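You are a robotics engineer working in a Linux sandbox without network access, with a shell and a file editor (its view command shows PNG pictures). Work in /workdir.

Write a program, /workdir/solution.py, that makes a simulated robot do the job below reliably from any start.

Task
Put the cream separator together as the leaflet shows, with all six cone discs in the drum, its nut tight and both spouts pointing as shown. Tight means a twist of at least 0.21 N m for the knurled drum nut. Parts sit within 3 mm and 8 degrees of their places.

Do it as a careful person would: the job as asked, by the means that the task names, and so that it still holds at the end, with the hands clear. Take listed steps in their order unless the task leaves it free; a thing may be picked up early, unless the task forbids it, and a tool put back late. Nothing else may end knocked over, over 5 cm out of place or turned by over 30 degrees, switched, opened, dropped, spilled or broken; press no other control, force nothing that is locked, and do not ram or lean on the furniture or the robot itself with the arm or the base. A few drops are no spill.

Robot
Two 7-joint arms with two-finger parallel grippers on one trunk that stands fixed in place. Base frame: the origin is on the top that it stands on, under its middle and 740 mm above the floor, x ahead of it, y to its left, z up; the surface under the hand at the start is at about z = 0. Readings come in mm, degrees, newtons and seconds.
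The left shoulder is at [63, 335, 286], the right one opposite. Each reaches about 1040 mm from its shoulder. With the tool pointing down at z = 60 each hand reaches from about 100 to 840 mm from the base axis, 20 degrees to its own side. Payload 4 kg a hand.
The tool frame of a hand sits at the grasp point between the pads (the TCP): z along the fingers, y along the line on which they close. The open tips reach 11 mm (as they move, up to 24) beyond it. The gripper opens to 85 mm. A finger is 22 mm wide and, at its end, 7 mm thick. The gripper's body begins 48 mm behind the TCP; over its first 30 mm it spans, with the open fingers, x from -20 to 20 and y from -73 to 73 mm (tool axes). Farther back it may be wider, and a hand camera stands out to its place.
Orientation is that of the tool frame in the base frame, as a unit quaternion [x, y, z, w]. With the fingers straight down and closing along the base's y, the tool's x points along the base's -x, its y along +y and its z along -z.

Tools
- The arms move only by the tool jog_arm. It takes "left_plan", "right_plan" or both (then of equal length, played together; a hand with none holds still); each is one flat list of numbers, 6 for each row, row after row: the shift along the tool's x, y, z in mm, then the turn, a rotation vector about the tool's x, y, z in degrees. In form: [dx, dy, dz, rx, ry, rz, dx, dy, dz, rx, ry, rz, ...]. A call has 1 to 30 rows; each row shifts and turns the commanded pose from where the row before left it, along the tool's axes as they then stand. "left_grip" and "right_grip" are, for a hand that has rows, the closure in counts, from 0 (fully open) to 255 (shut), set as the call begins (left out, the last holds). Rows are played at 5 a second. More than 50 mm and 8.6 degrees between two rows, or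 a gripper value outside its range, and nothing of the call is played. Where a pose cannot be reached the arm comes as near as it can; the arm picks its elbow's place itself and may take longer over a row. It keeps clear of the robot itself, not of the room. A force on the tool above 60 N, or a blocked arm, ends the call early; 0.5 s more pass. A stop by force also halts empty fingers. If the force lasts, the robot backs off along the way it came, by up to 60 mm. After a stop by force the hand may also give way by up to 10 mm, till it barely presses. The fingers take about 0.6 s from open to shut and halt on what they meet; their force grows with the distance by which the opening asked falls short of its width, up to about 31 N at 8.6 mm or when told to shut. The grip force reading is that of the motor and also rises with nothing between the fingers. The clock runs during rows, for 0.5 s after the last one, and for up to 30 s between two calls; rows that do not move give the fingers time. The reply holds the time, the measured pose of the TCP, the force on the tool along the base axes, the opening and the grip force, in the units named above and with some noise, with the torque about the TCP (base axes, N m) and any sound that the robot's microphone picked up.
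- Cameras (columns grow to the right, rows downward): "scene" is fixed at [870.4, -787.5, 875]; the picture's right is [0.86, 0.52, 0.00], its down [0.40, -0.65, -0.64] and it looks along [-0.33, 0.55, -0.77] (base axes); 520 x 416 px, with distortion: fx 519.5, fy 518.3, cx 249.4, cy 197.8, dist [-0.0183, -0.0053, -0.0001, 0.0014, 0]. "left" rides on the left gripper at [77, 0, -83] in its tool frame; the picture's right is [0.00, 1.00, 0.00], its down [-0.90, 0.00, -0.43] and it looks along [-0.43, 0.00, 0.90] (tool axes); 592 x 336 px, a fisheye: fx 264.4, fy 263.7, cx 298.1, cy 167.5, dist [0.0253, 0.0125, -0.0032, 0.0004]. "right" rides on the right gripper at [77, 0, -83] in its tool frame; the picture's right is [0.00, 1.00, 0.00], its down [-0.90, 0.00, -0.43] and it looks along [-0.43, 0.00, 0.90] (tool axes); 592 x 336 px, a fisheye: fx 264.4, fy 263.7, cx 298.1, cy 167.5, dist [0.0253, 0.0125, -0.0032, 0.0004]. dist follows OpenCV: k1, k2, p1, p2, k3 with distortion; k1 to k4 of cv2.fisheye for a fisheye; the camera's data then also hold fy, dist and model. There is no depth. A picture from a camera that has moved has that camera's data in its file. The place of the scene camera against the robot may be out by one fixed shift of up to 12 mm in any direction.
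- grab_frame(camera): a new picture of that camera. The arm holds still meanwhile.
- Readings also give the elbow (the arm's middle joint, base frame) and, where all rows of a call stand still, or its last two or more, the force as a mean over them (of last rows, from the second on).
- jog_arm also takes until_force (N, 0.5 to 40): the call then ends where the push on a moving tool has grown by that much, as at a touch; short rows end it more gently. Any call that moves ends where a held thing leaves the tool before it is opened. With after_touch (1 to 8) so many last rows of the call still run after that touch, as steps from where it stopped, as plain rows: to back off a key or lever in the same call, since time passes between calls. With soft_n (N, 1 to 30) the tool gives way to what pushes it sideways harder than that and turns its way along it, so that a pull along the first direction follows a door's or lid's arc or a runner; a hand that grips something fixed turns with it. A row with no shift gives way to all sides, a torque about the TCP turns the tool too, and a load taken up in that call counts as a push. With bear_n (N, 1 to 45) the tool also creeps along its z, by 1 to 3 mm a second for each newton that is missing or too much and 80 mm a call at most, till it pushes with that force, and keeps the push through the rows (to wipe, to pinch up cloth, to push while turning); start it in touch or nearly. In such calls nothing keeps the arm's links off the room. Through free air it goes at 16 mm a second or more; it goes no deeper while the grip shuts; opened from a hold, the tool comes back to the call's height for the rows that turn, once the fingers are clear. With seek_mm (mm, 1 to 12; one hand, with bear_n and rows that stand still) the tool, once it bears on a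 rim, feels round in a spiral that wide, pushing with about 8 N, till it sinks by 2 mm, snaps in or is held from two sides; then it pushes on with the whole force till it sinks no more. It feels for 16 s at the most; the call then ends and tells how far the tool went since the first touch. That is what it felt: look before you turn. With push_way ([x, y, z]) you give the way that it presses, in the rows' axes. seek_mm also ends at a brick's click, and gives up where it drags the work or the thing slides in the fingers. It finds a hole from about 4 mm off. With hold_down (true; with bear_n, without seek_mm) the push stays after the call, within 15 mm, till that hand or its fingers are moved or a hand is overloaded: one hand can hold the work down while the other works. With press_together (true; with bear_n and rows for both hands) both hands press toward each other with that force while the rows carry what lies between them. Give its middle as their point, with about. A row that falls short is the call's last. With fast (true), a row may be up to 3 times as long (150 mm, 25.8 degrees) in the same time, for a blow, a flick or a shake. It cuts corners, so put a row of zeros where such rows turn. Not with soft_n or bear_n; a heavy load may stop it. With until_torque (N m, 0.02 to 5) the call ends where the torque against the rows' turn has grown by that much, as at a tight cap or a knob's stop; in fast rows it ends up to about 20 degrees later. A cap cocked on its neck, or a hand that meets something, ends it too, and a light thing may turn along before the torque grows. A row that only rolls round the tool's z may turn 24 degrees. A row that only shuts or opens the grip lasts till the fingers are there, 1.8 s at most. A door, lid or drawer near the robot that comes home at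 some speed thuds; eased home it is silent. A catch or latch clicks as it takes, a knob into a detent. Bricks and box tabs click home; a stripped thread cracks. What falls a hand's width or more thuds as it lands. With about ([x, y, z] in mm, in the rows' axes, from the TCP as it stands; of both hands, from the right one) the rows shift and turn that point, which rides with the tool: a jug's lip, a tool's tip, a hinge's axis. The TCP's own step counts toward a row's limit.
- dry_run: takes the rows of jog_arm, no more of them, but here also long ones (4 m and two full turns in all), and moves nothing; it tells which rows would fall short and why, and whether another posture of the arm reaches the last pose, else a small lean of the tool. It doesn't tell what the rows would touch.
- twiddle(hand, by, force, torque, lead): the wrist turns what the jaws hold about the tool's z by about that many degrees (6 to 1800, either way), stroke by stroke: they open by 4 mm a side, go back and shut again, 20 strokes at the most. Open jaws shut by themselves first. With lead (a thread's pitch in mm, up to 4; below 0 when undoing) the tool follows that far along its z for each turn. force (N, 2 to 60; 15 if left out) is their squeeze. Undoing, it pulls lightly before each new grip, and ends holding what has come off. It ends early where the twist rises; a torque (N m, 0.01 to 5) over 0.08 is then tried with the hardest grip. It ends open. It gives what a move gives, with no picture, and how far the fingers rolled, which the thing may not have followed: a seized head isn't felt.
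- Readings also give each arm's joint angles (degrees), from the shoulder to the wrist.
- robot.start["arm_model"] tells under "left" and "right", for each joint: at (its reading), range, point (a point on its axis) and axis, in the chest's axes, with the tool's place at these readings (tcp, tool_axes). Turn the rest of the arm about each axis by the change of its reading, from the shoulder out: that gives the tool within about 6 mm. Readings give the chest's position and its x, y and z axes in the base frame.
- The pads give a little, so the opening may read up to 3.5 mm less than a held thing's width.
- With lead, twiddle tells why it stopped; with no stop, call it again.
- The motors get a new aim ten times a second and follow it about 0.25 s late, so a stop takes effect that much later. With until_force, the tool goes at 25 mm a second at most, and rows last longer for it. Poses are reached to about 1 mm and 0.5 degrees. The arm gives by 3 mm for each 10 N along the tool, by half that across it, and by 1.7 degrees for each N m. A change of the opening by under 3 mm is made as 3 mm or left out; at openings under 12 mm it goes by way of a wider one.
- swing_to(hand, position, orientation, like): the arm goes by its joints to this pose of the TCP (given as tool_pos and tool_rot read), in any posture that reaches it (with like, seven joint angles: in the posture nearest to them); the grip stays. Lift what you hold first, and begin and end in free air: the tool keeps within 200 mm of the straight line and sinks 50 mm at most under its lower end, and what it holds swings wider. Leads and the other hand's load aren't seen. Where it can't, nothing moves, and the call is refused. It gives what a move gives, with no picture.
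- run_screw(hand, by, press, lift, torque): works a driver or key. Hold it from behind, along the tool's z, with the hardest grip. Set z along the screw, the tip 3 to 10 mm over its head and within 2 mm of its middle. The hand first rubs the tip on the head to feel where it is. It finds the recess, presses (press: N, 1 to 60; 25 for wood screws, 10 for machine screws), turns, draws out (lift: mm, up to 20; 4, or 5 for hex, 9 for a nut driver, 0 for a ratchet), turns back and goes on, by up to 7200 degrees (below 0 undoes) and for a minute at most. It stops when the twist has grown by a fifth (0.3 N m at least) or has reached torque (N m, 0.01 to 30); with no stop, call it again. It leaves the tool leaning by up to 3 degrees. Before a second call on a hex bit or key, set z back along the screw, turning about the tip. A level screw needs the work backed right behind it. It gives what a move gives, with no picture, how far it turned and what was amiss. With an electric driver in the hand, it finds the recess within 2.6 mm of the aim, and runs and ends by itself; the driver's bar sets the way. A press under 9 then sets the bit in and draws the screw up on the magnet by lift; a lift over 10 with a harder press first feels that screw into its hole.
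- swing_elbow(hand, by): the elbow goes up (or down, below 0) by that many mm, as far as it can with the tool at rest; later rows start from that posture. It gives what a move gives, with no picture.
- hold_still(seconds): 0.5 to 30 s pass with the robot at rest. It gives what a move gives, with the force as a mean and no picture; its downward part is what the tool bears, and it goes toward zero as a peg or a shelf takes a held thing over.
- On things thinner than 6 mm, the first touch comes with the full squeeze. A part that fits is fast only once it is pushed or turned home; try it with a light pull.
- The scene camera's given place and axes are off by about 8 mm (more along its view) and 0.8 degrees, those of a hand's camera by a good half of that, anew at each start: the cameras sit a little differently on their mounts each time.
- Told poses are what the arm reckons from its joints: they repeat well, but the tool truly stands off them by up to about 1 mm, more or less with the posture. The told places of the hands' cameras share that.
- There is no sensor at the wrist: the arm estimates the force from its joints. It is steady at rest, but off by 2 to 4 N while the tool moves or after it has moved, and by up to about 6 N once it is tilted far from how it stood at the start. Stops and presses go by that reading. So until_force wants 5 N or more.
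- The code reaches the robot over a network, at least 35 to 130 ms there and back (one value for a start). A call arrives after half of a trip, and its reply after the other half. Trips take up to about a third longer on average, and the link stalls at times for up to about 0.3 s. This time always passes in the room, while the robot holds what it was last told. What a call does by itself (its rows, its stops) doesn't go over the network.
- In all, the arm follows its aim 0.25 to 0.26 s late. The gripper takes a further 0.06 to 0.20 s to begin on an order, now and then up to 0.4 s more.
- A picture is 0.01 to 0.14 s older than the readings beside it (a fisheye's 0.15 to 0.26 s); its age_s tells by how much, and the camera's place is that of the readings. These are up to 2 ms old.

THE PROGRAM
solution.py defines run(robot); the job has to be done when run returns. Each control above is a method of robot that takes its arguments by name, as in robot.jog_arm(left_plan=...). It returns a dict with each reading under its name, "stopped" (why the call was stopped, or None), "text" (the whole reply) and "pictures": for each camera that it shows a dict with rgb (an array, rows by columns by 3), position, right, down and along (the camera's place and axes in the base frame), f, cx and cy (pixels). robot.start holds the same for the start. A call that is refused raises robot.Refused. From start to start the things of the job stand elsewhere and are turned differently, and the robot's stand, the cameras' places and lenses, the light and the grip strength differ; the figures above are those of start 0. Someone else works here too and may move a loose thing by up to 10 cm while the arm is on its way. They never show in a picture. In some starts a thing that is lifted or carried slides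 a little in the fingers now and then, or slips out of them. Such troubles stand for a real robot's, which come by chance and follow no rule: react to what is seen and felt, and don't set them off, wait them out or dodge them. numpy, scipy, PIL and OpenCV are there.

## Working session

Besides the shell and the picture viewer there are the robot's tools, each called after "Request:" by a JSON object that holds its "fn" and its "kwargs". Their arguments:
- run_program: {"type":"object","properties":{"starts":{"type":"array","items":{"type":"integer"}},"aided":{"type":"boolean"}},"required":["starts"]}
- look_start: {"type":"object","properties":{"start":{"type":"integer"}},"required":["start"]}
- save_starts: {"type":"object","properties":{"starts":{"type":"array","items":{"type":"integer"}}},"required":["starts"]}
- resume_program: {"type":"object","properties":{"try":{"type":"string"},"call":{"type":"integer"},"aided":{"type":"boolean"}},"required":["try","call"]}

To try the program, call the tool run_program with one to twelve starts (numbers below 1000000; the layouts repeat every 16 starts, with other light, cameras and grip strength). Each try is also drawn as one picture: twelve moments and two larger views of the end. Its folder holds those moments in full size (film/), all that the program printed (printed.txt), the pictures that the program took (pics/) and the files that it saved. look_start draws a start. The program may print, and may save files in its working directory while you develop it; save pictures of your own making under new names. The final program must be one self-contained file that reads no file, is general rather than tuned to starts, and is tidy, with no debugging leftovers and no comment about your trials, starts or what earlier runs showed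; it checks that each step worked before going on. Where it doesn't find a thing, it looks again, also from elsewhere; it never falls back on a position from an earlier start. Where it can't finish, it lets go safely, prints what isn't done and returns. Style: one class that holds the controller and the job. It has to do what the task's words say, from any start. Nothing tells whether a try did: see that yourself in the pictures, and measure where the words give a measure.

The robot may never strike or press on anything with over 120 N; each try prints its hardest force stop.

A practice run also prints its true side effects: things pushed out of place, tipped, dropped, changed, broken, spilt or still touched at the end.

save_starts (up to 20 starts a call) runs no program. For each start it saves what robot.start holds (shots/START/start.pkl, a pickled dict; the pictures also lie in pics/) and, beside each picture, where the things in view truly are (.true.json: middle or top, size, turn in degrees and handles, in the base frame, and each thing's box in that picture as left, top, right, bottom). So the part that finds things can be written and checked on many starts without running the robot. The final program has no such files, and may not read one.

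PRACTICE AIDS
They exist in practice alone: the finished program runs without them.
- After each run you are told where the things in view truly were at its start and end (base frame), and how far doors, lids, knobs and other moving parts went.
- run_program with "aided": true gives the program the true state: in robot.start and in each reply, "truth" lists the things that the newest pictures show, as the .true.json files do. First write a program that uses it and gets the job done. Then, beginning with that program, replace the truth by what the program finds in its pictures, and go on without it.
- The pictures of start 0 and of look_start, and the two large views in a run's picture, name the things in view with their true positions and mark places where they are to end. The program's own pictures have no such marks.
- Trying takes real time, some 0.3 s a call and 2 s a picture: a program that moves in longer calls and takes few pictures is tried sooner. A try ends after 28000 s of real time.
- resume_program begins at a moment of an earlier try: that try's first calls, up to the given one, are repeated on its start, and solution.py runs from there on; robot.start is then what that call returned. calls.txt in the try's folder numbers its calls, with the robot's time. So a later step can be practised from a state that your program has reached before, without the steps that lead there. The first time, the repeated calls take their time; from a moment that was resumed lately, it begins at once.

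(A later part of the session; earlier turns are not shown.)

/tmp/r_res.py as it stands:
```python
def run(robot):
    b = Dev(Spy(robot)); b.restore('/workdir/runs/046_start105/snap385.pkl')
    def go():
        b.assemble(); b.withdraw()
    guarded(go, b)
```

```bash
cd /workdir/dev; sed -n 420,800p p5_job.py
```

```text
            if score > SURE:
                return pose
        return None

    def search(self, views, kind):
        """Looks for a thing that stands: in the views, then in new ones from all over."""
        for views in itertools.chain([views], map(self.tour, TOURS)):
            pose = self.spot(views, kind)
            if pose is not None:
                return pose
        raise LookupError(f'the {kind} is nowhere to be seen')

    def leads(self, views, kind):
        """Where the views may show a fallen part, with the scores, the likeliest first."""
        others, supports, fits = self.bodies(without=BOARDS), [self.ground(), self.heap()], []
        covers, free = [(SHAPES['stand'][1:], self.stand), *others[1:]], np.ones(MAP_SIZE, bool)
        free[:50] = free[-20:] = False
        for guess in candidates(layers_of(views, covers), main_body(kind), fallen_attitudes(kind), free, 6):
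            nearest = nearest_views(views, guess, 3)
            fits.append(fit_anyhow(nearest, kind, middle_of(kind, guess), 18, supports, others))
            if fits[-1][1] > CLEAR:
                break
        return ranked(fits)

    def examine(self, kind, place, extent, support):
        """Fits a part, in whatever attitude, to three close views of a place."""
        views, others = self.close_views(place), self.bodies(without=BOARDS)
        pose, score = fit_anyhow(views, kind, place, extent, [support, self.heap()], others)
        level = rests(SHAPES[kind], pose, self.ground())[:2][-1]
        if gap(SHAPES[kind], pose, level) < 3:
            pose = refine(views, SHAPES[kind], level, FLAT, others, (3, 2))[0]
        return pose, score - 0.6 * max(showing_through(views, SHAPES[kind], pose, others) - 0.2, 0)

    def likely_spots(self, step, place):
        """Where a lost part may be: on the machine, round the place of its loss, then all over."""
        seat = raised(self.stand @ step.seat, step.proud)
        level = apply(seat, skin_of(SHAPES[step.kind]))[:, 2].min()
        on_machine = middle_of(step.kind, seat), 36, np.full(MAP_SIZE, level)
        over_machine = norm((place - seat[:3, 3])[:2]) < 60
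        if over_machine:
            yield on_machine
        for stations in (None, *TOURS):
            views = self.tour(stations) if stations else self.views_round(place, 250, (-120, 0, 120), 50)
            for pose, score in self.leads(views, step.kind)[:3]:
                if score > DOUBTFUL:
                    yield middle_of(step.kind, pose), 10, self.ground()
            if not (stations or over_machine):
                yield on_machine

    def hunt(self, step, place):
        """Looks for a part that may lie anyhow, till it shows clearly or there is nowhere left."""
        pose, score = None, 0
        for spot in self.likely_spots(step, place):
            pose, score = best_of((pose, score), self.examine(step.kind, *spot))
            if score > CLEAR:
                break
        if score < SURE:
            raise LookupError(f'the {step.kind} is nowhere to be seen')
        return pose

    def retrieve(self, step):
        """Finds a lost part. One that fell onto its seat counts as let go there."""
        pose = self.hunt(step, self.lost.place)
        if self.lost.release and misfit(step, inverse(self.stand) @ pose) < step.proud + 10:
            self.released = self.lost.release
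        else:
            self.things.insert(0, SimpleNamespace(kind=step.kind, pose=pose, fallen=True))
        self.lost = None

    def calibrate_camera(self):
        """Views the stand at three turns of the wrist, which tells how the camera is mounted."""
        middle = outward(self.hand, self.stand[:3, 3])
        place = self.stand[:3, 3] - 25 * heading(middle) + 195 * Z
        views = []
        for turned in (-120, 0, 120):
            self.travel(shift(place) @ pointing_down(middle + turned))
            views.append(self.look())
        guess = nudged(views, SHAPES['stand'], self.stand, (), grid((10, 1), (10, 1), (0, 1)))
        mount, stand = calibrate(views, guess, self.mount[self.hand])
        score = min(refine([view], SHAPES['stand'], stand, [0.01] * 6, (), [2])[1] for view in views)
        if score < DOUBTFUL:
            self.park()
            raise RuntimeError('the stand is not where it was')
        self.mount[self.hand], self.stand = mount, stand
        return score

    def survey(self):
        """Finds the stand, calibrates both hand cameras on it, then finds all the rest."""
        self.stand, self.things = None, []
        for self.hand in HANDS:
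            self.unfold()
        views = self.tour(TOURS[0])
        for hand in HANDS:
            self.mount[hand] = mount_from_pads([view for view in views if view.hand == hand])
        for view in views:
            view.pose = view.tool @ self.mount[view.hand]
        self.stand = self.search(views, 'stand')
        for hand in HANDS:
            self.use(hand)
            self.calibrate_camera()
        for view in views:
            view.pose = view.tool @ self.mount[view.hand]
        for kind in FIXTURES[1:] + LOOSE_PARTS:
            pose = self.search(views, kind)
            for name, offset in ON_RACK if kind == 'full rack' else [(kind, np.eye(4))]:
                self.remember(name, pose @ offset)

    def locate(self, thing):
        """Measures a part from close by; tells how far it is from where it was thought to be."""
        views, shape, others = [self.look()], SHAPES[thing.kind], self.bodies(thing, BOARDS)
        turns = np.outer(range(-12, 13, 3) if thing.kind == 'crank' else [0], Z)
        reach = 5 if thing.fallen else 12
        guess = nudged(views, shape, thing.pose, others, grid((reach, 1), (reach, 1), (0, 1)), turns)
        if thing.fallen:
            pose, score = rated(views, shape, guess, FLAT, others)
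        else:
            pose, score = best_fit(views, thing.kind, [guess], self.ground(), others)
            if 'spout' in thing.kind and score > SURE:
                pose, score = aimed(views, thing.kind, pose, others)
        if score < (DOUBTFUL if thing.fallen else SURE):
            self.mislay(thing)
            raise RuntimeError(f'the {thing.kind} is no longer where it was')
        before, thing.pose = thing.pose, pose
        return gap(shape, before, pose)

    def mislay(self, thing):
        self.forget(thing)
        self.lose(thing.pose)

    def sight_machine(self, view, others):
        """Measures the stand, which is loose, and tells how well it shows."""
        whole = merged((shape, inverse(self.stand) @ pose) for shape, pose in self.machine())
        spread, on_table = (1, 1, 0.3, 0.02, 0.02, 0.5), raised(self.stand, -self.stand[2, 3])
        fit = refine([view], whole, on_table, spread, others, (3, 2))
        for extents, good in (([16], 0.42), ([110, 16], 0.33)):
            if fit[1] < good:
                guess = on_table
                for extent in extents:
                    offsets = grid((extent, 1 + extent // 100), (extent, 1 + extent // 100), (0, 1))
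                    guess = nudged([view], whole, guess, others, offsets, np.outer(range(-9, 10, 3), Z))
                fit = best_of(fit, refine([view], whole, guess, (2, 2, *spread[2:5], 4), others, (3, 2, 2)))
        if fit[1] < 0.3:
            raise RuntimeError('the stand is not where it was')
        self.stand = fit[0]
        return fit[1]

    def sight_load(self, view, swivel):
        """Measures how the part sits between the fingers, and tells how well it shows."""
        kind, others = self.load.kind, self.bodies(without=BOARDS)
        pads = view.tool @ shift(0, 0, tip_reach(self.load.grip.width) - 5)
        shape, before = SHAPES[kind], view.tool @ self.load.held
        spread, axes, pinch = (2, 1, 1, 1, swivel, min(swivel, 1)), pads[:3, :3].T, pads[:3, 3]
        pose, score = refine([view], shape, before, spread, others, (4, 2, 2), pads)
        tilted = grid((2, 1), (1, 1), (2, 1)), grid((9, 3), (2 * swivel, 3), (6, 3))
        slid = grid((14, 1), (0, 1), (14, 1)), grid((0, 1), (8 * swivel, 4), (0, 1))
        bar = score + (0.06 if score > SURE else 0.03)
        for offsets, turns in [] if score > CLEAR else [tilted] if score > SURE else [tilted, slid]:
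            guess = nudged([view], shape, before, others, offsets @ axes, turns @ axes, pinch, TOLL)
            fit = refine([view], shape, guess, spread, others, (3, 2, 2), pads)
            worth = fit[1] - TOLL * norm(apply(fit[0] @ inverse(before), pinch) - pinch)
            if worth > bar:
                (pose, score), bar = fit, worth
        if score < 0.28:
            self.load.unseen += 1
            self.load.gone |= kind == 'sealing ring'
            raise RuntimeError(f'the {kind} does not show between the fingers')
        if 'spout' in kind:
            turned, shown = aimed([view], kind, pose, others)
            pose = turned if shown > SURE else pose
        self.load.held = inverse(view.tool) @ pose
        return score

    def sight_offered(self, thing, views):
        """Measures a part that is held out, in views of both hands."""
        shape, (offering, taking) = SHAPES[thing.kind], views
        others = [*self.machine(), *offering.hand_bodies, *taking.hand_bodies]
        guess = nudged(views, shape, thing.pose, others, grid(*[(4.5, 1.5)] * 3))
        pose, score = refine(views, shape, guess, (3, 3, 3, 4, 4, 4), others, (4, 3, 2))
        if score < DOUBTFUL:
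            raise RuntimeError(f'the {thing.kind} does not show to the other hand')
        thing.pose = pose
        return score

    def sight_seated(self, step, height=0):
        """Measures a part that was let go at its seat; in doubt, looks from elsewhere too."""
        shape, spread, views = SHAPES[step.kind], (1, 1, 2, 2, 2, 4), []
        for turned in (None, -50, 50):
            if turned is None and norm((self.tool() - self.stand)[:2, 3]) < 150:
                views.append(self.look())
            else:
                yaw = outward(self.hand, self.stand[:3, 3]) + (turned or 0)
                views.append(self.view_from(self.hand, shift(self.stand[:3, 3]) @ pointing_down(yaw)))
            self.sight_machine(views[-1], [(shape, raised(self.stand @ step.seat, height))])
            seat, others = raised(self.stand @ step.seat, height), self.machine()
            pose, score = refine(views, shape, seat, spread, others, (4, 3, 2), seat)
            if score < 0.48:
                guess = nudged(views, shape, seat, others, grid((3, 1), (3, 1), (7, 1)) + (6 - height / 2) * Z,
                               grid((8, 2), (8, 2), (0, 1)), toll=TOLL)
                askew, shown = refine(views, shape, guess, spread, others, (3, 2, 2), guess)
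                if shown - TOLL * norm((askew - seat)[:3, 3]) > score:
                    pose, score = askew, shown
            if 'spout' in step.kind and score > 0.4:
                pose, score = aimed(views, step.kind, pose, others)
            home = misfit(step, inverse(self.stand) @ raised(pose, -height)) < step.leeway + height / 2
            if score > 0.4 and (home or len(views) > 1):
                return pose
        self.lose(self.stand, self.released)
        raise RuntimeError(f'the {step.kind} does not show in its place')

    # ------------------------------------------------------------------ picking up

    def way_in(self, step):
        return self.stand[:3, :3] @ step.way

    def seat_for(self, step, held, yaw, before=0):
        """The tool's pose that puts a part held like this on its seat, or so far before it."""
        tool = self.stand @ step.seat @ inverse(held)
        if step.round:
            tool = turn(Z * (yaw - bearing(tool[:3, 0])), self.stand[:3, 3]) @ tool
        return shift(-self.way_in(step) * before) @ tool

    def yaw_at_stand(self, hand, step, grip, held, heights):
        """The wrist's yaw that suits a part held like this best at the stand, and its merit."""
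        middle, points, options = outward(hand, self.stand[:3, 3]), hand_points(grip.width), []
        if not grip.to_seat:
            return NO_WAY, middle
        top = max(apply(pose, skin_of(shape))[:, 2].max() for shape, pose in self.machine()[-2:])
        over = max(step.entry, (top - step.seat[2, 3]) * -step.way[2]) + 22
        for turned in range(-135, 136, 15) if step.round else [0]:
            poses = [self.seat_for(step, held, middle + turned, before) for before in (0, over)]
            spare = min(min(slack(hand, pose), headroom(heights, pose, points), 10) for pose in poses)
            options.append((spare - abs(turned) / 60 if spare >= 0 else NO_WAY, middle + turned))
        return max(options)

    def judge(self, step, thing=None):
        """A function that tells how well a grasp of a part suits a hand at the stand."""
        heights, merits = height_map(self.bodies(thing)[len(self.machine()):], 6), {}

        def merit_at_stand(hand, grip, grasp):
            held = inverse(grasp)
            key = (hand, grip.to_seat, *(held[:, 2:] if step.round else held).round(2).ravel())
            if key not in merits:
                merits[key] = self.yaw_at_stand(hand, step, grip, held, heights)[0]
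            return merits[key]

        return merit_at_stand

    def plans(self, step, thing):
        """Each hand, grasp and opening of the fingers with which a part can be picked up."""
        posts = [(SHAPES[other.kind], other.pose) for other in self.things if other.kind in POSTS
                 and norm((other.pose - thing.pose)[:2, 3]) > 8]
        around = self.bodies(thing, POSTS) + posts
        maps = [height_map(around, margin) for margin in (2, 6, 12)]
        skin, merit_at_stand = apply(thing.pose, skin_of(SHAPES[thing.kind])), self.judge(step, thing)
        options = [*grasps(step), *(rescue_grasps(step.kind, thing.pose) if thing.fallen else ())]
        for hand, play, (grip, grasp, way, awkward) in itertools.product(HANDS, (18, 9), options):
            tool, up, wide = thing.pose @ grasp, thing.pose[:3, :3] @ way, min(grip.width + play, 85.3)
            if (up[2] < 0.2 or lean_of(tool) > STEEPEST or slack(hand, tool) < 0
                    or lean_of(tool) > 35 and twist(hand, tool) > 110):
                continue
            points = np.vstack([hand_points(wide), hand_points(grip.width)])
            above = shift(up * max((skin @ up).max() + 22 - (apply(tool, points) @ up).min(), 32)) @ tool
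            ease = min(min(slack(hand, pose), headroom(maps[0], np.eye(4), arm_points(hand, pose)) / 2)
                       for pose in (tool, above))
            room = sum(min(headroom(heights, tool, points) + grip.press, headroom(heights, above, points)) > 0.5
                       for heights in maps)
            if ease < 0 or not room:
                continue
            yaw, at_stand = bearing(tool[:3, 0]), merit_at_stand(hand, grip, grasp)
            repeats = sum(old.hand == hand and abs(wrap(old.yaw - yaw)) < 25 for old in self.tried)
            merit = (at_stand + min(ease, 10) + 8 * room + play / 2 - 0.7 * awkward - 3 * repeats
                     - abs(wrap(yaw - outward(hand, tool[:3, 3]))) / 40 + 0.5 * (hand == self.hand))
            yield SimpleNamespace(merit=merit, hand=hand, grip=grip, grasp=grasp, wide=wide, yaw=yaw,
                                  direct=at_stand > NO_WAY, back=inverse(tool) @ above)

    def plan(self, step, thing):
        """The best of the plans; for a fallen part, one after which the other hand can take over."""
        plans = sorted(self.plans(step, thing), key=lambda plan: -plan.merit)
        heights, sorts = height_map(self.bodies(), 16), {}
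        for plan in plans:
            sort = (plan.hand, plan.grip.width, plan.grip.tips, *(4 * plan.grasp[2, :3]).round())
            if sort not in sorts and can_get_to(plan.hand, thing.pose @ plan.grasp @ plan.back, heights):
                sorts[sort] = plan
                if (plan.direct or plan.grip in step.grips
                        or self.meeting(step, plan.hand, plan.grip, inverse(plan.grasp))):
                    return plan
        return next(iter(sorts.values() or ([] if thing.fallen else plans)), None)

    def meeting(self, step, giver, held_by, held):
        """A plan for the other hand to take a part that is held like this, and the part's pose for it."""
        hand, skin, plans = OTHER[giver], skin_of(SHAPES[step.kind])[::3], []
        merit_at_stand, heights = self.judge(step), height_map(self.bodies(), 30)
        for play, (grip, grasp, _, awkward) in itertools.product((18, 9), grasps(step)):
            wide = min(grip.width + play, 85.3)
            if wide > grip.width + 8 and angle_between((held @ grasp)[:3, 2], Z) > 70:
                merit = merit_at_stand(hand, grip, grasp) + play - 0.7 * awkward
                plans.append(SimpleNamespace(merit=merit, hand=hand, grip=grip, grasp=grasp, wide=wide,
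                                             back=shift(0, 0, -60)))
        found = []
        for plan in sorted(plans, key=lambda plan: -plan.merit):
            if len(found) > 8 or found and plan.merit < found[0].merit - 30:
                break
            if not (fouls(plan.wide, apply(inverse(plan.grasp), skin))
                    or hands_clash(held @ plan.grasp, held_by.width, (plan.wide, plan.grip.width))):
                tools = {giver: inverse(held), hand: plan.grasp}
                poses = [(pose, ease) for pose, ease in meeting_poses(step.kind, tools)
                         if all(headroom(heights, pose @ tool, hand_points(85)) > 30 for tool in tools.values())]
                if poses:
                    plan.pose, ease = best_of(*poses)
                    plan.merit += ease
                    found.append(plan)
        return max(found, key=lambda plan: plan.merit, default=None)

    def ways_to_drag(self, thing):
        """Fingertips' poses on a part and ways from there, each with how crowded it is at the end."""
        shape, middle, points = SHAPES[thing.kind], middle_of(thing.kind, thing.pose), hand_points(0)
        skin, top = apply(thing.pose, skin_of(shape)[::3]), height_map([(shape, thing.pose)], 4)
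        bare, near, far = (height_map(self.bodies(thing), margin) for margin in (0, 4, 40))
        lowest = min(headroom(bare, np.eye(4), skin), 0) - 3
        for hand, direction, lean in itertools.product(HANDS, range(0, 360, 20), (0, 15, 30)):
            way = heading(direction)
            tool = shift(middle) @ turn(np.cross(Z, way) * lean) @ pointing_down(outward(hand, middle))
            tool = raised(tool, -headroom(top, tool, points))
            if all(slack(hand, step @ tool) > 0 and headroom(near, step @ tool, points) > -2
                   and headroom(bare, step, skin) > lowest
                   for step in (shift(way * length) for length in range(0, DRAG + 1, 10))):
                outlying = norm((middle + DRAG * way - (500, -100, 0)) * (1, 0.3, 0)) / 8
                yield far[cells_of(skin + DRAG * way)].mean() + outlying + lean / 5, hand, tool, way

    def drag(self, thing):
        """Draws a part that no hand can take toward the open table."""
        levels = apply(thing.pose, skin_of(SHAPES[thing.kind]))[:, 2]
        heights = height_map(self.bodies(), 16)
        for _, hand, tool, way in sorted(self.ways_to_drag(thing), key=lambda option: option[0]):
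            if levels.min() < 40 and can_get_to(hand, raised(tool, 12), heights):
                self.use(hand)
                self.travel(raised(tool, 12), 0)
                self.push(raised(tool, -np.ptp(levels)), -Z, 6)
                stroke = [shift(way * length) @ self.tool() for length in range(0, DRAG + 1, 5)]
                self.bear_down(4, rows_along(stroke))
                self.move(raised(self.tool(), levels.max() + 50 - self.tool()[2, 3]), step=25)
                return

    def approach(self, step):
        """Brings a hand before the part and measures it; gives the part and the plan for it."""
        thing = self.known(step.kind)
        for _ in range(3):
            plan = self.plan(step, thing)
            if plan is None:
                if thing.fallen:
                    self.drag(thing)
                self.mislay(thing)
                break
            self.tried.append(plan)
            self.use(plan.hand)
            self.travel(thing.pose @ plan.grasp @ plan.back, plan.wide)
            if self.locate(thing) < 5:
                return thing, plan
        raise RuntimeError(f'no hand can take the {step.kind} as it lies')

    def close_on(self, thing, plan):
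        """Moves the open fingers round a part and shuts them; gives the load that this makes."""
        tool = thing.pose @ plan.grasp
        above = tool @ plan.back
        self.move(above, step=20)
        if self.push(tool, unit((tool - above)[:3, 3]), 10) > 4:
            self.move(above, step=20)
            raise RuntimeError(f'the fingers met something on their way to the {thing.kind}')
        self.settle(tool)
        if thing.kind == 'sealing ring':
            self.pinch_lightly(55.6)
        else:
            self.set_fingers(0)
        if not self.holds(plan.grip):
            self.set_fingers(plan.wide)
            self.move(above, step=20)
            raise RuntimeError(f'the fingers did not close on the {thing.kind}')
        return SimpleNamespace(kind=thing.kind, grip=plan.grip, back=plan.back, source=thing, places=[],
                               held=inverse(self.tool()) @ thing.pose, gone=False, unseen=0, offers=0,
                               leniency=0)
```

```bash
cd /workdir/dev; sed -n 800,1154p p5_job.py; cat x_debug.py e21.py r_all.py build.sh res.sh
```

```text
    def pick(self, step):
        thing, plan = self.approach(step)
        self.load, by_rescue = self.close_on(thing, plan), plan.grip not in step.grips
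        self.forget(thing)
        if step.kind == 'sealing ring':
            self.lift_ring(step)
        way = unit(self.tool()[:3, :3] @ plan.back[:3, 3]) if thing.fallen and not by_rescue else Z
        if not self.move(shift(32 * way) @ self.tool(), step=16) or not self.carries():
            raise RuntimeError(f'the {step.kind} did not come up')
        if by_rescue:
            self.sight_load(self.look(), 4)

    def pinch_lightly(self, opening):
        """Closes on soft rubber again and again, till the motor only just feels it."""
        for _ in range(14):
            forces = []
            for _ in range(3):
                self.set_fingers(opening)
                forces.append(self.state[f'{self.hand}_finger_force'])
            if 0.25 < np.mean(forces) < 0.8:
                return
            opening += 0.33 * np.sign(np.mean(forces) - 0.5)
            self.set_fingers(opening + 5)

    def lift_ring(self, step):
        """Lifts the ring a little; if it has slid down the pads, it is put back for a new grip."""
        low, shape = self.tool(), SHAPES[step.kind]
        self.move(raised(low, 16))
        view, others = self.look(), self.bodies(without=BOARDS)
        wanted = view.tool @ self.load.held
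        guess = nudged([view], shape, raised(wanted, -8), others, grid((3, 1), (3, 1), (9, 1)))
        pose, score = refine([view], shape, guess, (2, 2, 2, 2, 2, 0.1), others, (3, 2, 2))
        sunk = (wanted - pose)[2, 3]
        if score > 0.35 and sunk < 3.5 and tilt_of(inverse(wanted) @ pose) < 8:
            return
        self.move(raised(low, np.clip(sunk + 4, 0, 16)), step=8, rest=1)
        self.things.insert(0, self.load.source)
        self.let_go()
        self.move(raised(low, 35))
        raise RuntimeError('the sealing ring slid in the fingers')

    # ------------------------------------------------------------------ changing the grip

    def regrip(self, step):
        """Gives up a grip that is of no use at the stand: to the other hand, or else to the table."""
        load, plan = self.load, None
        if load.grip not in step.grips and load.offers < 3:
            load.offers += 1
            plan = self.meeting(step, self.hand, load.grip, load.held)
        if plan:
            self.hand_over(plan)
        else:
            self.set_down(step)

    def hand_over(self, plan):
        """Holds the load out; lets go only once the other hand has it."""
        self.travel(plan.pose @ inverse(self.load.held))
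        self.sight_load(self.look(), 4)
        load, offering = self.load, self.tool()
        thing = SimpleNamespace(kind=load.kind, pose=offering @ load.held)
        with self.other_hand():
            self.use(self.hand)
            self.travel(stood_back(self.hand, thing.pose @ plan.grasp), plan.wide)
            self.move(thing.pose @ plan.grasp @ plan.back, step=25, rest=1)
            taking = self.look()
        self.sight_offered(thing, [self.look(), taking])
        load.held = inverse(offering) @ thing.pose
        with self.other_hand():
            taken = self.close_on(thing, plan)
        self.let_go()
        self.hand, self.load = plan.hand, taken
        self.clear_other_hand()
        self.sight_load(self.look(), 4)

    def clear_other_hand(self):
        with self.other_hand():
            if not self.is_parked():
                self.move(self.tool() @ shift(0, 0, -65), stood_back(self.hand, self.tool()), step=20)
                self.park()

    def clear_places(self, kind, rest, margin):
        """For each place on the bare table, the nearest to the stand first, a part's poses there."""
        skin, heights = apply(rest, skin_of(SHAPES[kind])[::5]), height_map(self.bodies(), margin)
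        places = grid((200, 25), (525, 25), (0, 1)) + (500, -100, 0)
        for place in sorted(places, key=lambda p: norm(p - self.stand[:3, 3] + 60 * X)):
            poses = [shift(place) @ turn(Z * yaw) for yaw in range(0, 360, 20)]
            poses = [pose @ rest for pose in poses if not heights[cells_of(apply(pose, skin))].any()]
            if poses and all(norm(place[:2] - old) > 70 for old in self.load.places):
                yield poses

    def place_for_load(self, step, for_good):
        """A pose for the load on a clear patch of the table, from which it can be put on if possible."""
        hand, held, heights = self.hand, self.load.held, height_map(self.bodies(), 8)
        points = hand_points(min(self.load.grip.width + 12, 85.3))

        def ease(pose):
            tool = pose @ inverse(held)
            poses = tool, tool @ self.load.back
            room = min(*(headroom(heights, pose, points) + 1 for pose in poses),
                       headroom(heights, np.eye(4), arm_points(hand, tool)))
            return (min(*(slack(hand, pose) for pose in (*poses, raised(tool, 60))), 100 * room, 10)
                    - twist(hand, tool) * (1 + lean_of(tool) / 10) / 60)

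        def leads_to_seat(pose):
            plan = self.plan(step, SimpleNamespace(kind=step.kind, pose=pose, fallen=False))
            return plan and plan.direct

        for rest, meant in ways_to_leave(self.load):
            places = itertools.chain(*(itertools.islice(self.clear_places(step.kind, rest, margin), 120)
                                       for margin in ((30, 14) if meant else (45, 25))))
            poses = (pose for pose in (max(poses, key=ease) for poses in places) if ease(pose) > 0)
            for pose in itertools.islice(poses, 40):
                if for_good or not meant or leads_to_seat(pose):
                    return pose
        raise LookupError(f'there is no room to put the {step.kind} down')

    def set_down(self, step, for_good=False):
        """Puts the load on the table; one that may have toppled there has to be looked for."""
        pose, load = self.place_for_load(step, for_good), self.load
        load.places.append(pose[:2, 3])
        self.travel(raised(pose @ inverse(load.held), 20))
        self.push(raised(pose @ inverse(load.held), -8), -Z, 6)
        self.let_go()
        self.remember(step.kind, pose)
        self.things.insert(0, self.things.pop())
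        self.move(self.tool() @ load.back, step=20, rest=1)
        if (is_tipped(pose) or load.unseen > 1) and not for_good:
            self.mislay(self.things[0])
            self.move(raised(self.tool(), 70))

    def let_go(self):
        self.set_fingers(min(self.load.grip.width + 12, 85.3))
        self.load = None

    # ------------------------------------------------------------------ putting on

    def line_up(self, step, aside):
        """Brings the load just before its guide; gives the tool's pose with the load seated.

        aside: an offset across the way in, along the camera's view and square to it.
        """
        beside_stand = height_map(self.bodies()[len(self.machine()):], 4)
        merit, yaw = self.yaw_at_stand(self.hand, step, self.load.grip, self.load.held, beside_stand)
        if merit == NO_WAY:
            self.regrip(step)
            raise RuntimeError(f'the {step.kind} needed another grip')

        def ready(before=step.entry + 7):
            tool = self.seat_for(step, self.load.held, yaw, before)
            square = unit(np.cross(self.way_in(step), (tool @ MOUNT)[:3, 2]))
            return shift(aside[0] * np.cross(square, self.way_in(step)) + aside[1] * square) @ tool

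        if np.abs(ready() - self.tool()).max() > 6:
            self.travel(shift(-self.way_in(step) * 8) @ ready())
        for _ in range(4):
            before, view = ready(), self.look()
            self.sight_load(view, self.load.grip.swivel)
            self.sight_machine(view, [(SHAPES[step.kind], view.tool @ self.load.held)])
            self.settle(ready())
            if gap([KNUCKLE], before, ready()) < 2.5:
                break
        return ready(0)

    def put_on(self, step):
        """Lines the load up and slides it home, again if it catches; then lets go of it."""
        way = self.way_in(step)
        for aside in SECOND_AIMS * (2 if step.kind == 'tap' else 1):
            seated = self.line_up(step, aside)
            goal = shift(-way * (step.drop or -1.5)) @ seated
            short = self.push(goal, way, 5 if step.kind == 'crank' else 7)
            if not self.carries():
                raise RuntimeError(f'the {step.kind} left the fingers')
            if step.kind == 'crank' and 4 < short < 12:
                short = self.push(shift(way * short) @ self.tool(), way, 5)
            if step.kind == 'drum bottom' and 7 < short < 14:
                short = self.find_socket(goal)
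            if short < step.proud + 5:
                self.released = SimpleNamespace(load=self.load, hand=self.hand, tool=self.tool())
                self.let_go()
                self.move(self.drawn_back(step, self.tool()), step=25, rest=1)
                return
            self.move(shift(-way * (step.entry + 7)) @ seated, step=10, rest=1)
        raise RuntimeError(f'the {step.kind} does not go home')

    def drawn_back(self, step, tool):
        """The tool's pose with the open fingers clear of a part that they have put on."""
        return tool @ shift(0, 0, -45) if step.kind == 'crank' else raised(tool, 45)

    def find_socket(self, goal):
        """Turns the drum bottom on the spindle till its square socket drops over it."""
        axis, start = self.stand[:3, 3], self.tool()
        sense = max((1, -1), key=lambda s: slack(self.hand, turn(Z * s * 90, axis) @ start))
        for _ in range(10):
            tool = self.tool()
            self.bear_down(5, rows_along([turn(Z * sense * 2 * k, axis) @ tool for k in range(6)]))
            if (self.tool() - goal)[2, 3] < 8:
                break
        return self.push(raised(self.tool(), (goal - self.tool())[2, 3]), -Z, 7)

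    def tighten(self, step):
        """Takes the nut squarely, runs it down in long strokes and tightens it to the torque."""
        grip, square, *_ = next(grasps(step))
        wide, advance = grip.width + 12, NUT_PITCH * NUT_STROKE / 360

        def hold(hand, height, turned=NUT_STROKE / 2):
            return self.seat_for(step, inverse(square), outward(hand, self.stand[:3, 3]) + turned, height + 2)

        self.use(max(HANDS, key=lambda hand: min(slack(hand, hold(hand, 45)), 5) + (hand == self.hand)))
        self.travel(hold(self.hand, 45), wide)
        proud = min((self.sight_seated(step, step.proud) - step.seat)[2, 3], step.proud)
        self.move(hold(self.hand, 45), hold(self.hand, proud), step=15, rest=1, opening=wide)
        for height in np.arange(proud, 0.3, -advance):
            self.settle(hold(self.hand, height))
            self.set_fingers(0)
            turning = self.bear_down(4, rolls(NUT_STROKE), until_torque=0.5)
            self.set_fingers(wide)
            if not turning:
                break
            self.play(rolls(-NUT_STROKE))
        stops = 0
        for _ in range(5):
            self.settle(hold(self.hand, 0, 40))
            self.state = self.robot.twiddle(hand=self.hand, by=360, lead=NUT_PITCH, torque=NUT_TORQUE)
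            stops += 'rose to the torque' in (self.state['stopped'] or '')
            if stops == 2:
                self.move(raised(self.tool(), 45), rest=1)
                return
        raise RuntimeError('the drum nut does not come tight')

    def stand_upright(self, step, pose):
        """Rights the tap, which has play in its socket, between fingers that close along its lean."""
        grip, square, *_ = next(grasps(step))
        proud, wide = max((pose - self.stand @ step.seat)[2, 3], 0), grip.width + 34

        def hold(hand, height):
            middle = outward(hand, self.stand[:3, 3])
            turned = wrap(2 * (bearing(pose[:3, 2]) + 90 - middle)) / 2
            return self.seat_for(step, inverse(square), middle + turned, height)

        self.use(max(HANDS, key=lambda hand: min(slack(hand, hold(hand, 45)), 5) + (hand == self.hand)))
        self.travel(hold(self.hand, proud + 45), wide)
        self.push(hold(self.hand, proud), -Z, 7)
        self.settle(hold(self.hand, proud))
        if proud > 3:
            self.set_fingers(0)
            self.push(hold(self.hand, -1), -Z, 7)
        self.play([np.zeros(6)] * 8, grip.width + 2.5)
        self.set_fingers(wide)
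        self.move(hold(self.hand, 45), step=25, rest=1)

    def correct(self, step, pose):
        """Presses down a part that was dropped into place, or takes any other off again."""
        load, tool, way = self.released.load, self.released.tool, self.way_in(step)
        point, opening = Z * load.grip.tips, min(load.grip.width + 12, 85.3)
        tool = shift(apply(pose, point) - apply(tool @ load.held, point)) @ tool
        self.use(self.released.hand)
        if gap([KNUCKLE], self.tool(), self.drawn_back(step, tool)) > 30:
            self.travel(self.drawn_back(step, tool))
        self.move(self.drawn_back(step, tool), opening=load.grip.width - 8 if step.drop else opening)
        self.push(tool, tool[:3, 2], 7)
        if not step.drop:
            self.set_fingers(0)
        if step.drop or not self.holds(load.grip):
            self.set_fingers(opening)
            self.move(self.drawn_back(step, self.tool()), step=25, rest=1)
            return
        load.held, load.gone, load.unseen = inverse(self.tool()) @ pose, False, 0
        self.load, self.released = load, None
        self.move(shift(-way * (step.entry + 7)) @ self.tool(), step=10, rest=1)

    # ------------------------------------------------------------------ the steps

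    def fit(self, step):
        """Does one step of the leaflet, or what is left of it, and checks it."""
        if self.lost:
            self.retrieve(step)
        if not self.released:
            if not self.load:
                self.pick(step)
            self.put_on(step)
        if step.proud:
            self.tighten(step)
        if step.kind == 'tap':
            self.state = self.robot.hold_still(seconds=TAP_ROCKS)
        pose = self.sight_seated(step)
        off = misfit(step, inverse(self.stand) @ pose)
        if off > step.leeway + self.released.load.leniency:
            self.released.load.leniency += 0.1 if step.kind == 'tap' else 0.3
            if step.kind == 'tap':
                self.stand_upright(step, pose)
            elif not step.proud:
                self.correct(step, pose)
            raise RuntimeError(f'the {step.kind} was not quite in its place')
        if off > step.leeway:
            print(f'The {step.kind} seems to sit {off:.1f} mm off its place.')
        self.released, self.tried = None, []
        turned = bearing((inverse(self.stand @ step.seat) @ pose)[:3, 0])
        self.fitted.append(SimpleNamespace(kind=step.kind, seat=step.seat @ turn(Z * turned)))

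    def recover(self, attempt):
        """After a mishap: frees the fingers of a lost load; now and then, doubts how a part lies."""
        step, load, tool = LEAFLET[min(len(self.fitted), len(LEAFLET) - 1)], self.load, self.tool()
        thing = None if load or self.released or self.lost else self.known(step.kind)
        self.clear_other_hand()
        if load and not self.carries():
            seated = self.seat_for(step, load.held, bearing(tool[:3, 0]))
            release = SimpleNamespace(load=load, hand=self.hand, tool=seated)
            self.lose(tool @ load.held, release if load.grip.to_seat and slack(self.hand, seated) > 0 else None)
            self.let_go()
            self.move(within_reach(self.hand, self.drawn_back(step, tool), 12), step=25, rest=1)
        elif load and load.unseen > 2:
            self.set_down(step)
        elif thing and self.tried and attempt % (2 if thing.fallen else 4) == 0:
            self.mislay(thing)
        self.use(self.hand)

    def persist(self, action, tries):
        """Does something, and begins it anew after each mishap."""
        for attempt in range(tries):
            try:
                if attempt:
                    self.recover(attempt)
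                return action()
            except (RuntimeError, self.robot.Refused) as trouble:
                print(f'Trying again: {trouble}.')
        raise LookupError('this step failed too often')

    def withdraw(self):
        """Puts down what is still held, and takes both hands away from the machine."""
        self.clear_other_hand()
        if self.load:
            self.set_down(LEAFLET[len(self.fitted)], for_good=True)
        self.park()

    def assemble(self):
        for step in LEAFLET[len(self.fitted):]:
            self.persist(functools.partial(self.fit, step), 20 if step.kind == 'sealing ring' else 14)

    def run(self):
        try:
            self.persist(self.survey, 3)
            self.assemble()
        except LookupError as trouble:
            print(f'Giving up: {trouble}.')
        try:
            self.persist(self.withdraw, 3)
        except LookupError as trouble:
            print(f'The hands are not clear: {trouble}.')
        undone = [step.kind for step in LEAFLET[len(self.fitted):]]
        print(f'Not fitted: {", ".join(undone)}.' if undone else 'The separator is put together.')


def run(robot):
    Assembler(robot).run()

import pickle, time as _time, traceback, sys
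np.set_printoptions(suppress=True, linewidth=200, precision=2)
def fmt(p): return f'{p[:3,3].round(1)} z{(p[:3,2][:2]*57.3).round(1)} yaw {bearing(p[:3,0]):.1f}'
class Spy:
    """counts calls, logs the unusual lines of replies"""
    def __init__(s, robot, n=0): s.r, s.n, s.start, s.Refused = robot, n, robot.start, robot.Refused; s.truth = {}; s.last = robot.start
    def __getattr__(s, name):
        def call(**kw):
            try: L = getattr(s.r, name)(**kw)
            finally: s.n += 1
            s.last = L
            extra = [l for l in L['text'].split('\n') if l and not l.startswith(('left_', 'right_', 'chest', 'time', 'truth', 'hardest', 'stops so')) and 'joints allow' not in l]
            if extra and name != 'grab_frame': print(f'   ![{s.n}]', ' | '.join(extra).replace('the force on the tool changed by as much as was asked; the commanded pose now lies on the row\'s line, as far along as the tool got', 'touch')[:420])
            return L
        return call
_best_fit = best_fit
def best_fit(views, kind, *a):
    p, sc = _best_fit(views, kind, *a); print(f'  fit {kind} {sc:.2f}', fmt(p)); return p, sc
_fit_anyhow = fit_anyhow
def fit_anyhow(views, kind, place, extent, *a):
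    p, sc = _fit_anyhow(views, kind, place, extent, *a); print(f'  anyhow e{extent} {sc:.2f}', middle_of(kind, p).round(), f'tilt {tilt_of(p):.0f}', flush=True); return p, sc
class Dev(Assembler):
    tag = ''
    def look(s):
        v = super().look(); L = s.robot.last; hand = s.hand
        s.pname = f'p{s.robot.n:04d}_{hand[0]}_{s.tag}'.replace(' ', '_')
        pickle.dump(dict(pic=L['pictures'][hand], hand=hand, truth=L.get('truth'), read={k: x for k, x in s.state.items() if k not in ('pictures', 'truth')}, world=s.world()), open(s.pname + '.pkl', 'wb'))
        return v
    def world(s): return {k: x for k, x in vars(s).items() if k not in ('robot', 'state', 'view', 'fitted')} | {'count': len(s.fitted)}
    def snap(s, name):
        pickle.dump(s.world(), open(f'snap{s.robot.n}.pkl', 'wb')); print(f'== snap {s.robot.n} t={s.state["time"]} cpu={_time.process_time():.0f} {name}', flush=True)
    def restore(s, f):
        vars(s).update(pickle.load(open(f, 'rb'))); s.tried = []; s.lost = getattr(s, 'lost', None); [vars(t).setdefault('fallen', False) for t in s.things]; s.fitted = LEAFLET[:s.count]; s.robot.n = int(f.split('snap')[-1][:-4])
    def show(s, tag=''):
        L = s.state; h = s.hand
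        print(f'  {tag} {h[0]} pos', L[h + '_tool_pos'], 'open', L[h + '_opening'], L[h + '_finger_force'], 'q', [int(x) for x in L[h + '_joint angles']], 'elb', round(L[h + '_elbow'][2] - elbow_for(h, s.tool(h))[0][2]), 'n', s.robot.n)
    def tru(s, name, near=None):
        T = [t for t in s.robot.last.get('truth') or [] if name in t['name'] and (name != 'float' or t['name'] == name)]
        if near is not None: T = sorted(T, key=lambda t: np.linalg.norm(np.array(t['centre']) - near))[:1]
        return [f"T{t['centre']} y{t['yaw']} t{t['tilt']} z{t['foot_top_z']}" for t in T]
    def calibrate_camera(s):
        r = super().calibrate_camera(); d = inverse(MOUNT) @ s.mount[s.hand]; print(f'  cal {s.hand} {r:.2f}', d[:3, 3], rotation_vector(d), fmt(s.stand), s.tru('stand')); return r
    def survey(s): s.tag = 'survey'; super().survey(); s.snap('survey')
    def plan(s, step, thing):
        p = super().plan(step, thing); print(*((f'  plan {p.hand} merit {p.merit:.1f} wide {p.wide:.0f} grip {p.grip.width}/{p.grip.tips} lean {lean_of(p.grasp):.0f}', fmt(thing.pose @ p.grasp)) if p else ['  NO PLAN'])); return p
    def locate(s, thing):
        try: r = super().locate(thing); print(f'  moved {r:.1f}', end=''); return r
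        finally: print('  loc', s.pname, s.tru(thing.kind, thing.pose[:3, 3]))
    def pick(s, step): super().pick(step); s.show('picked')
    def unfold(s): s.show('unfold'); super().unfold(); s.show('unfolded')
    def sight_load(s, view, sw):
        a = s.load.held; r = super().sight_load(view, sw); d = s.load.held @ inverse(a)
        print(f'  held {r:.2f} d', (s.load.held - a)[:3, 3].round(1), rotation_vector(d).round(1), 'open', s.opening(), s.pname, s.tru(s.load.kind, s.tool()[:3, 3]), (view.tool @ s.load.held)[:3, 3].round(1)); return r
    def sight_machine(s, view, others):
        b = s.stand; r = super().sight_machine(view, others); print(f'  stand {r:.2f} d', (s.stand - b)[:3, 3].round(1), f'yaw {bearing(s.stand[:3,0]):.1f}', s.tru('stand')); return r
    def push(s, goal, way, force):
        r = super().push(goal, way, force); print(f'  push short {r:.1f} off', (s.tool() - goal)[:3, 3].round(1), 'F', s.state[s.hand + '_force'], 'n', s.robot.n); return r
    def lift_ring(s, step):
        o = s.opening()
        try: super().lift_ring(step)
        finally: print('  ring', o, s.opening(), s.pname, s.tru('ring'))
    def sight_seated(s, step, height=0):
        r = super().sight_seated(step, height); seat = s.stand @ step.seat
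        print(f'  check {LAST[0]:.2f}', fmt(inverse(seat) @ r), f'misfit {misfit(step, inverse(s.stand) @ r):.1f}', s.pname, s.tru(step.kind, seat[:3, 3] + 8 * Z)); return r
    def meeting(s, *a):
        p = super().meeting(*a)
        if s.load: print(*((f'  meeting {p.hand} merit {p.merit:.1f} wide {p.wide:.0f} grip {p.grip.width} lean {lean_of(p.grasp):.0f} tilts {lean_of(p.pose @ inverse(a[3])):.0f} {lean_of(p.pose @ p.grasp):.0f}',) if p else ['  NO MEETING']))
        return p
    def sight_offered(s, thing, views):
        a = thing.pose; s.show('offered')
        with s.other_hand(): s.show('taker')
        r = super().sight_offered(thing, views); print(f'  offered {r:.2f} d', (thing.pose - a)[:3, 3].round(1), rotation_vector(thing.pose @ inverse(a)).round(1), s.pname, s.tru(thing.kind, a[:3, 3]), middle_of(thing.kind, thing.pose).round(1)); return r
    def hand_over(s, plan): super().hand_over(plan); s.show('handed')
    def examine(s, *a):
        p, sc = super().examine(*a); print(f'  examined {sc:.2f}', s.pname); return p, sc
    def drag(s, thing): print('  DRAG', len(list(s.ways_to_drag(thing)))); super().drag(thing); s.show('dragged')
    def set_fingers(s, o):
        super().set_fingers(o)
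        if o == 0 and s.tag != 'drum nut': print('  shut', s.opening())
    def set_down(s, step, for_good=False): print('  SET DOWN'); super().set_down(step, for_good)
    def place_for_load(s, step, for_good):
        p = super().place_for_load(step, for_good); print('  place', fmt(p), f'tilt {tilt_of(p):.0f} tool', fmt(p @ inverse(s.load.held))); return p
    def hunt(s, step, place):
        print('  HUNT', place.round()); p = super().hunt(step, place); print('  found', fmt(p), f'tilt {tilt_of(p):.0f}', s.tru(step.kind, p[:3, 3])); return p
    def fit(s, step):
        s.tag = step.kind; print('--', len(s.fitted), step.kind); super().fit(step); s.snap(step.kind)
    def recover(s, attempt):
        s.show('trouble'); print('   ', s.tru(s.tag, s.tool()[:3, 3])); s.snap('trouble'); super().recover(attempt)
LAST = [0]; _refine = refine
def refine(*a):
    r = _refine(*a); LAST[0] = r[1]; return r
def guarded(f, b):
    out = sys.stdout; sys.stdout = open('log.txt', 'w'); msg = 'finished'
    try: f()
    except Exception as e: traceback.print_exc(file=sys.stdout); msg = repr(e)[:200]; b.snap('error')
    sys.stdout.close(); sys.stdout = out
    print(len(b.fitted), 'fitted;', msg, '; t', b.state['time'], [l.strip().split(': ')[-1][4:50] for l in open('log.txt') if l.startswith(('Trying', 'Giving'))])
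class Dropper(Dev):
    plan_drop = None
    def drop(s, why):
        s.plan_drop = None; s.play([np.zeros(6)] * 5, min(s.opening() + 14, 85.3))
        s.load.gone = True; print('  DROP', why, s.load.kind, (s.tool() @ s.load.held)[:3, 3].round()); raise RuntimeError('the part was dropped on purpose')
    def move(s, *goals, **o):
        d = s.plan_drop
        if d and s.load and d[0] == 'carry' and o.get('step') == 49:
            super().move(*goals[:max(1, int(np.ceil(d[1] * len(goals))))], **o); s.drop('carry')
        if d and s.load and d[0] == 'lower' and o.get('until_force') and s.load.grip.to_seat and norm((goals[0] - s.stand)[:2, 3]) < 120 and s.tool()[2, 3] > 60:
            a = s.tool(); super().move(shift((goals[0] - a)[:3, 3] * d[1] * 0.4 + s.rng.normal(0, 1.2, 3)) @ a, step=5); s.drop('lower')
        return super().move(*goals, **o)
    def fit(s, step):
        if s.current is not step:
            s.current = step; s.plan_drop = ('carry', s.rng.uniform(0.1, 1.0)) if s.rng.uniform() < 0.65 else ('lower', s.rng.uniform())
        super().fit(step)
    def assemble(s):
        try: super().assemble()
        except LookupError as e:
            if s.current.kind != 'crank' or s.load: raise
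            print('Giving up: crank skipped', e); del LEAFLET[0]; s.lost = s.released = None; super().assemble()
def run(robot):
    b = Dropper(Spy(robot)); b.current = None
    b.rng = np.random.default_rng(int(abs(robot.start['right_joint angles'][0] * 1000 + robot.start['pictures']['scene']['f'] * 100)))
    LEAFLET[:] = [LEAFLET[k] for k in SUBSETS[int(b.rng.integers(len(SUBSETS)))]]
    guarded(b.run, b)
SUBSETS = [(0, 1, 2, 3, 4, 5, 9, 10), (11, 12, 13, 14, 15, 16)]
def run(robot):
    b = Dev(Spy(robot)); guarded(b.run, b)
#!/bin/bash
cd /workdir/dev; cat p1_geom.py p2_shapes.py p3_vision.py p3b_search.py p3c_fallen.py p4_arm.py p5_job.py "$@" > ../solution.py; python3 -c "import ast;ast.parse(open('../solution.py').read())"
#!/bin/bash
# res.sh RUN SNAP : build a resume program
cd /workdir/dev; sed "s#SNAP#/workdir/runs/$1/snap$2.pkl#" r_res.py > /tmp/r_res.py; ./build.sh x_debug.py /tmp/r_res.py
```

```bash
cd /workdir/dev; cp -r old/c12 old/c12_ran049 2>/dev/null; mkdir -p old/c13; cp p*.py x_debug.py e21.py old/c13/; cat ed.py; cat lg.sh lh.sh r_res.py; tail -60 ../runs/050_start132/log.txt | cut -c1-260 | head -70
```

```text
def sub(f, a, b, n=1):
    s = open(f).read(); assert s.count(a) >= 1, (f, a[:60]); assert n != 1 or s.count(a) == 1, (f, a[:60], s.count(a)); open(f, 'w').write(s.replace(a, b))
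def between(f, a, b, new):
    s = open(f).read(); assert s.count(a) == 1, (a, s.count(a)); i = s.index(a); j = s.index(b, i); open(f, 'w').write(s[:i] + new + s[j:])
#!/bin/bash
# lg.sh RUN PATTERN [max lines] : the log of those steps
awk -v p="$2" '/^-- /{on=($0 ~ p)} on' /workdir/runs/$1/log.txt | sed 's/  */ /g; s/\[ /[/g; s/ \]/]/g; s/\.0\([],]\)/\1/g' | grep -v "^ stand 0\.[5-9]\|^== snap.*trouble" | cut -c1-${4:-230} | head -${3:-40}
#!/bin/bash
# lh.sh RUN PATTERN [first] [count] : the rescue story of those steps
./lg.sh $1 "$2" 1000 400 | grep -v "unfold\|^ fit\|^ push\|^ moved\|^ \[\]\|anyhow\|^--\|^ picked\|^ trouble\|SET DOWN\|HUNT\|^ shut\|^ stand\|^Trying again: the part was\|another grip" | sed "s/p0[0-9]*_[lr]_[a-z_]*//; s/merit //; s/ wide [0-9]*//; s/\.[0-9]\b//g; s/ yaw / y/g; s/\[\.\]//" | tail -n +${3:-1} | head -${4:-30} | cut -c1-170
def run(robot):
    b = Dev(Spy(robot)); b.restore('SNAP')
    def go():
        b.assemble(); b.withdraw()
    guarded(go, b)
== snap 83 t=195.4 cpu=63 trouble
  unfold r pos [469.7, -449.7, 300.0] open 8.1 40.0 q [-53, 26, -56, 86, -158, -79, 175] elb -24 n 84
Trying again: it found no way there; nothing moved.
  trouble r pos [469.7, -449.7, 300.0] open 8.1 40.0 q [-53, 26, -56, 86, -158, -79, 175] elb -24 n 85
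    ['T[476.0, -436.0, 279.0] y90.0 t67 z[254.0, 304.0]']
== snap 85 t=203.6 cpu=63 trouble
  unfold r pos [469.7, -449.7, 300.0] open 8.1 40.0 q [-53, 26, -56, 86, -158, -79, 175] elb -24 n 85
Trying again: it found no way there; nothing moved.
  trouble r pos [469.7, -449.7, 300.0] open 8.1 40.0 q [-53, 26, -56, 86, -158, -79, 175] elb -24 n 86
    ['T[476.0, -436.0, 279.0] y90.0 t67 z[254.0, 304.0]']
== snap 86 t=203.6 cpu=63 trouble
  unfold r pos [469.7, -449.7, 300.0] open 8.1 40.0 q [-53, 26, -56, 86, -158, -79, 175] elb -24 n 86
Trying again: it found no way there; nothing moved.
  trouble r pos [469.7, -449.7, 300.0] open 8.1 40.0 q [-53, 26, -56, 86, -158, -79, 175] elb -24 n 87
    ['T[476.0, -436.0, 279.0] y90.0 t67 z[254.0, 304.0]']
== snap 87 t=203.6 cpu=63 trouble
  unfold r pos [469.7, -449.7, 300.0] open 8.1 40.0 q [-53, 26, -56, 86, -158, -79, 175] elb -24 n 87
Trying again: it found no way there; nothing moved.
  trouble r pos [469.7, -449.7, 300.0] open 8.1 40.0 q [-53, 26, -56, 86, -158, -79, 175] elb -24 n 88
    ['T[476.0, -436.0, 279.0] y90.0 t67 z[254.0, 304.0]']
== snap 88 t=203.6 cpu=63 trouble
  unfold r pos [469.7, -449.7, 300.0] open 8.1 40.0 q [-53, 26, -56, 86, -158, -79, 175] elb -24 n 88
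Trying again: it found no way there; nothing moved.
  trouble r pos [469.7, -449.7, 300.0] open 8.1 40.0 q [-53, 26, -56, 86, -158, -79, 175] elb -24 n 89
    ['T[476.0, -436.0, 279.0] y90.0 t67 z[254.0, 304.0]']
== snap 89 t=203.6 cpu=63 trouble
  unfold r pos [469.7, -449.7, 300.0] open 8.1 40.0 q [-53, 26, -56, 86, -158, -79, 175] elb -24 n 89
Trying again: it found no way there; nothing moved.
  trouble r pos [469.7, -449.7, 300.0] open 8.1 40.0 q [-53, 26, -56, 86, -158, -79, 175] elb -24 n 90
    ['T[476.0, -436.0, 279.0] y90.0 t67 z[254.0, 304.0]']
== snap 90 t=203.6 cpu=63 trouble
  unfold r pos [469.7, -449.7, 300.0] open 8.1 40.0 q [-53, 26, -56, 86, -158, -79, 175] elb -24 n 90
Trying again: it found no way there; nothing moved.
  trouble r pos [469.7, -449.7, 300.0] open 8.1 40.0 q [-53, 26, -56, 86, -158, -79, 175] elb -24 n 91
    ['T[476.0, -436.0, 279.0] y90.0 t67 z[254.0, 304.0]']
== snap 91 t=203.6 cpu=63 trouble
  unfold r pos [469.7, -449.7, 300.0] open 8.1 40.0 q [-53, 26, -56, 86, -158, -79, 175] elb -24 n 91
Trying again: it found no way there; nothing moved.
  trouble r pos [469.7, -449.7, 300.0] open 8.1 40.0 q [-53, 26, -56, 86, -158, -79, 175] elb -24 n 92
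    ['T[476.0, -436.0, 279.0] y90.0 t67 z[254.0, 304.0]']
== snap 92 t=203.6 cpu=63 trouble
  unfold r pos [469.7, -449.7, 300.0] open 8.1 40.0 q [-53, 26, -56, 86, -158, -79, 175] elb -24 n 92
Trying again: it found no way there; nothing moved.
  trouble r pos [469.7, -449.7, 300.0] open 8.1 40.0 q [-53, 26, -56, 86, -158, -79, 175] elb -24 n 93
    ['T[476.0, -436.0, 279.0] y90.0 t67 z[254.0, 304.0]']
== snap 93 t=203.6 cpu=63 trouble
  unfold r pos [469.7, -449.7, 300.0] open 8.1 40.0 q [-53, 26, -56, 86, -158, -79, 175] elb -24 n 93
Trying again: it found no way there; nothing moved.
  trouble r pos [469.7, -449.7, 300.0] open 8.1 40.0 q [-53, 26, -56, 86, -158, -79, 175] elb -24 n 94
    ['T[476.0, -436.0, 279.0] y90.0 t67 z[254.0, 304.0]']
== snap 94 t=203.6 cpu=63 trouble
  unfold r pos [469.7, -449.7, 300.0] open 8.1 40.0 q [-53, 26, -56, 86, -158, -79, 175] elb -24 n 94
Trying again: it found no way there; nothing moved.
Giving up: this step failed too often.
  SET DOWN
  place [400.  -75.   10.7] z[-36.8  43.9] yaw -140.0 tilt 90 tool [368.3 -74.3  32.3] z[-16.8 -14.3] yaw 39.8
   ![98] stopped in row 6 (right hand): touch
  push short 9.0 off [-0.4 -1.9  9. ] F [1.4, 1.6, 2.1] n 98
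   ![102] right hand out of reach, approached as far as the arm can: row 1
Not fitted: crank, drum bottom, sealing ring, cone disc, cone disc, cone disc, drum hood, drum nut.
```

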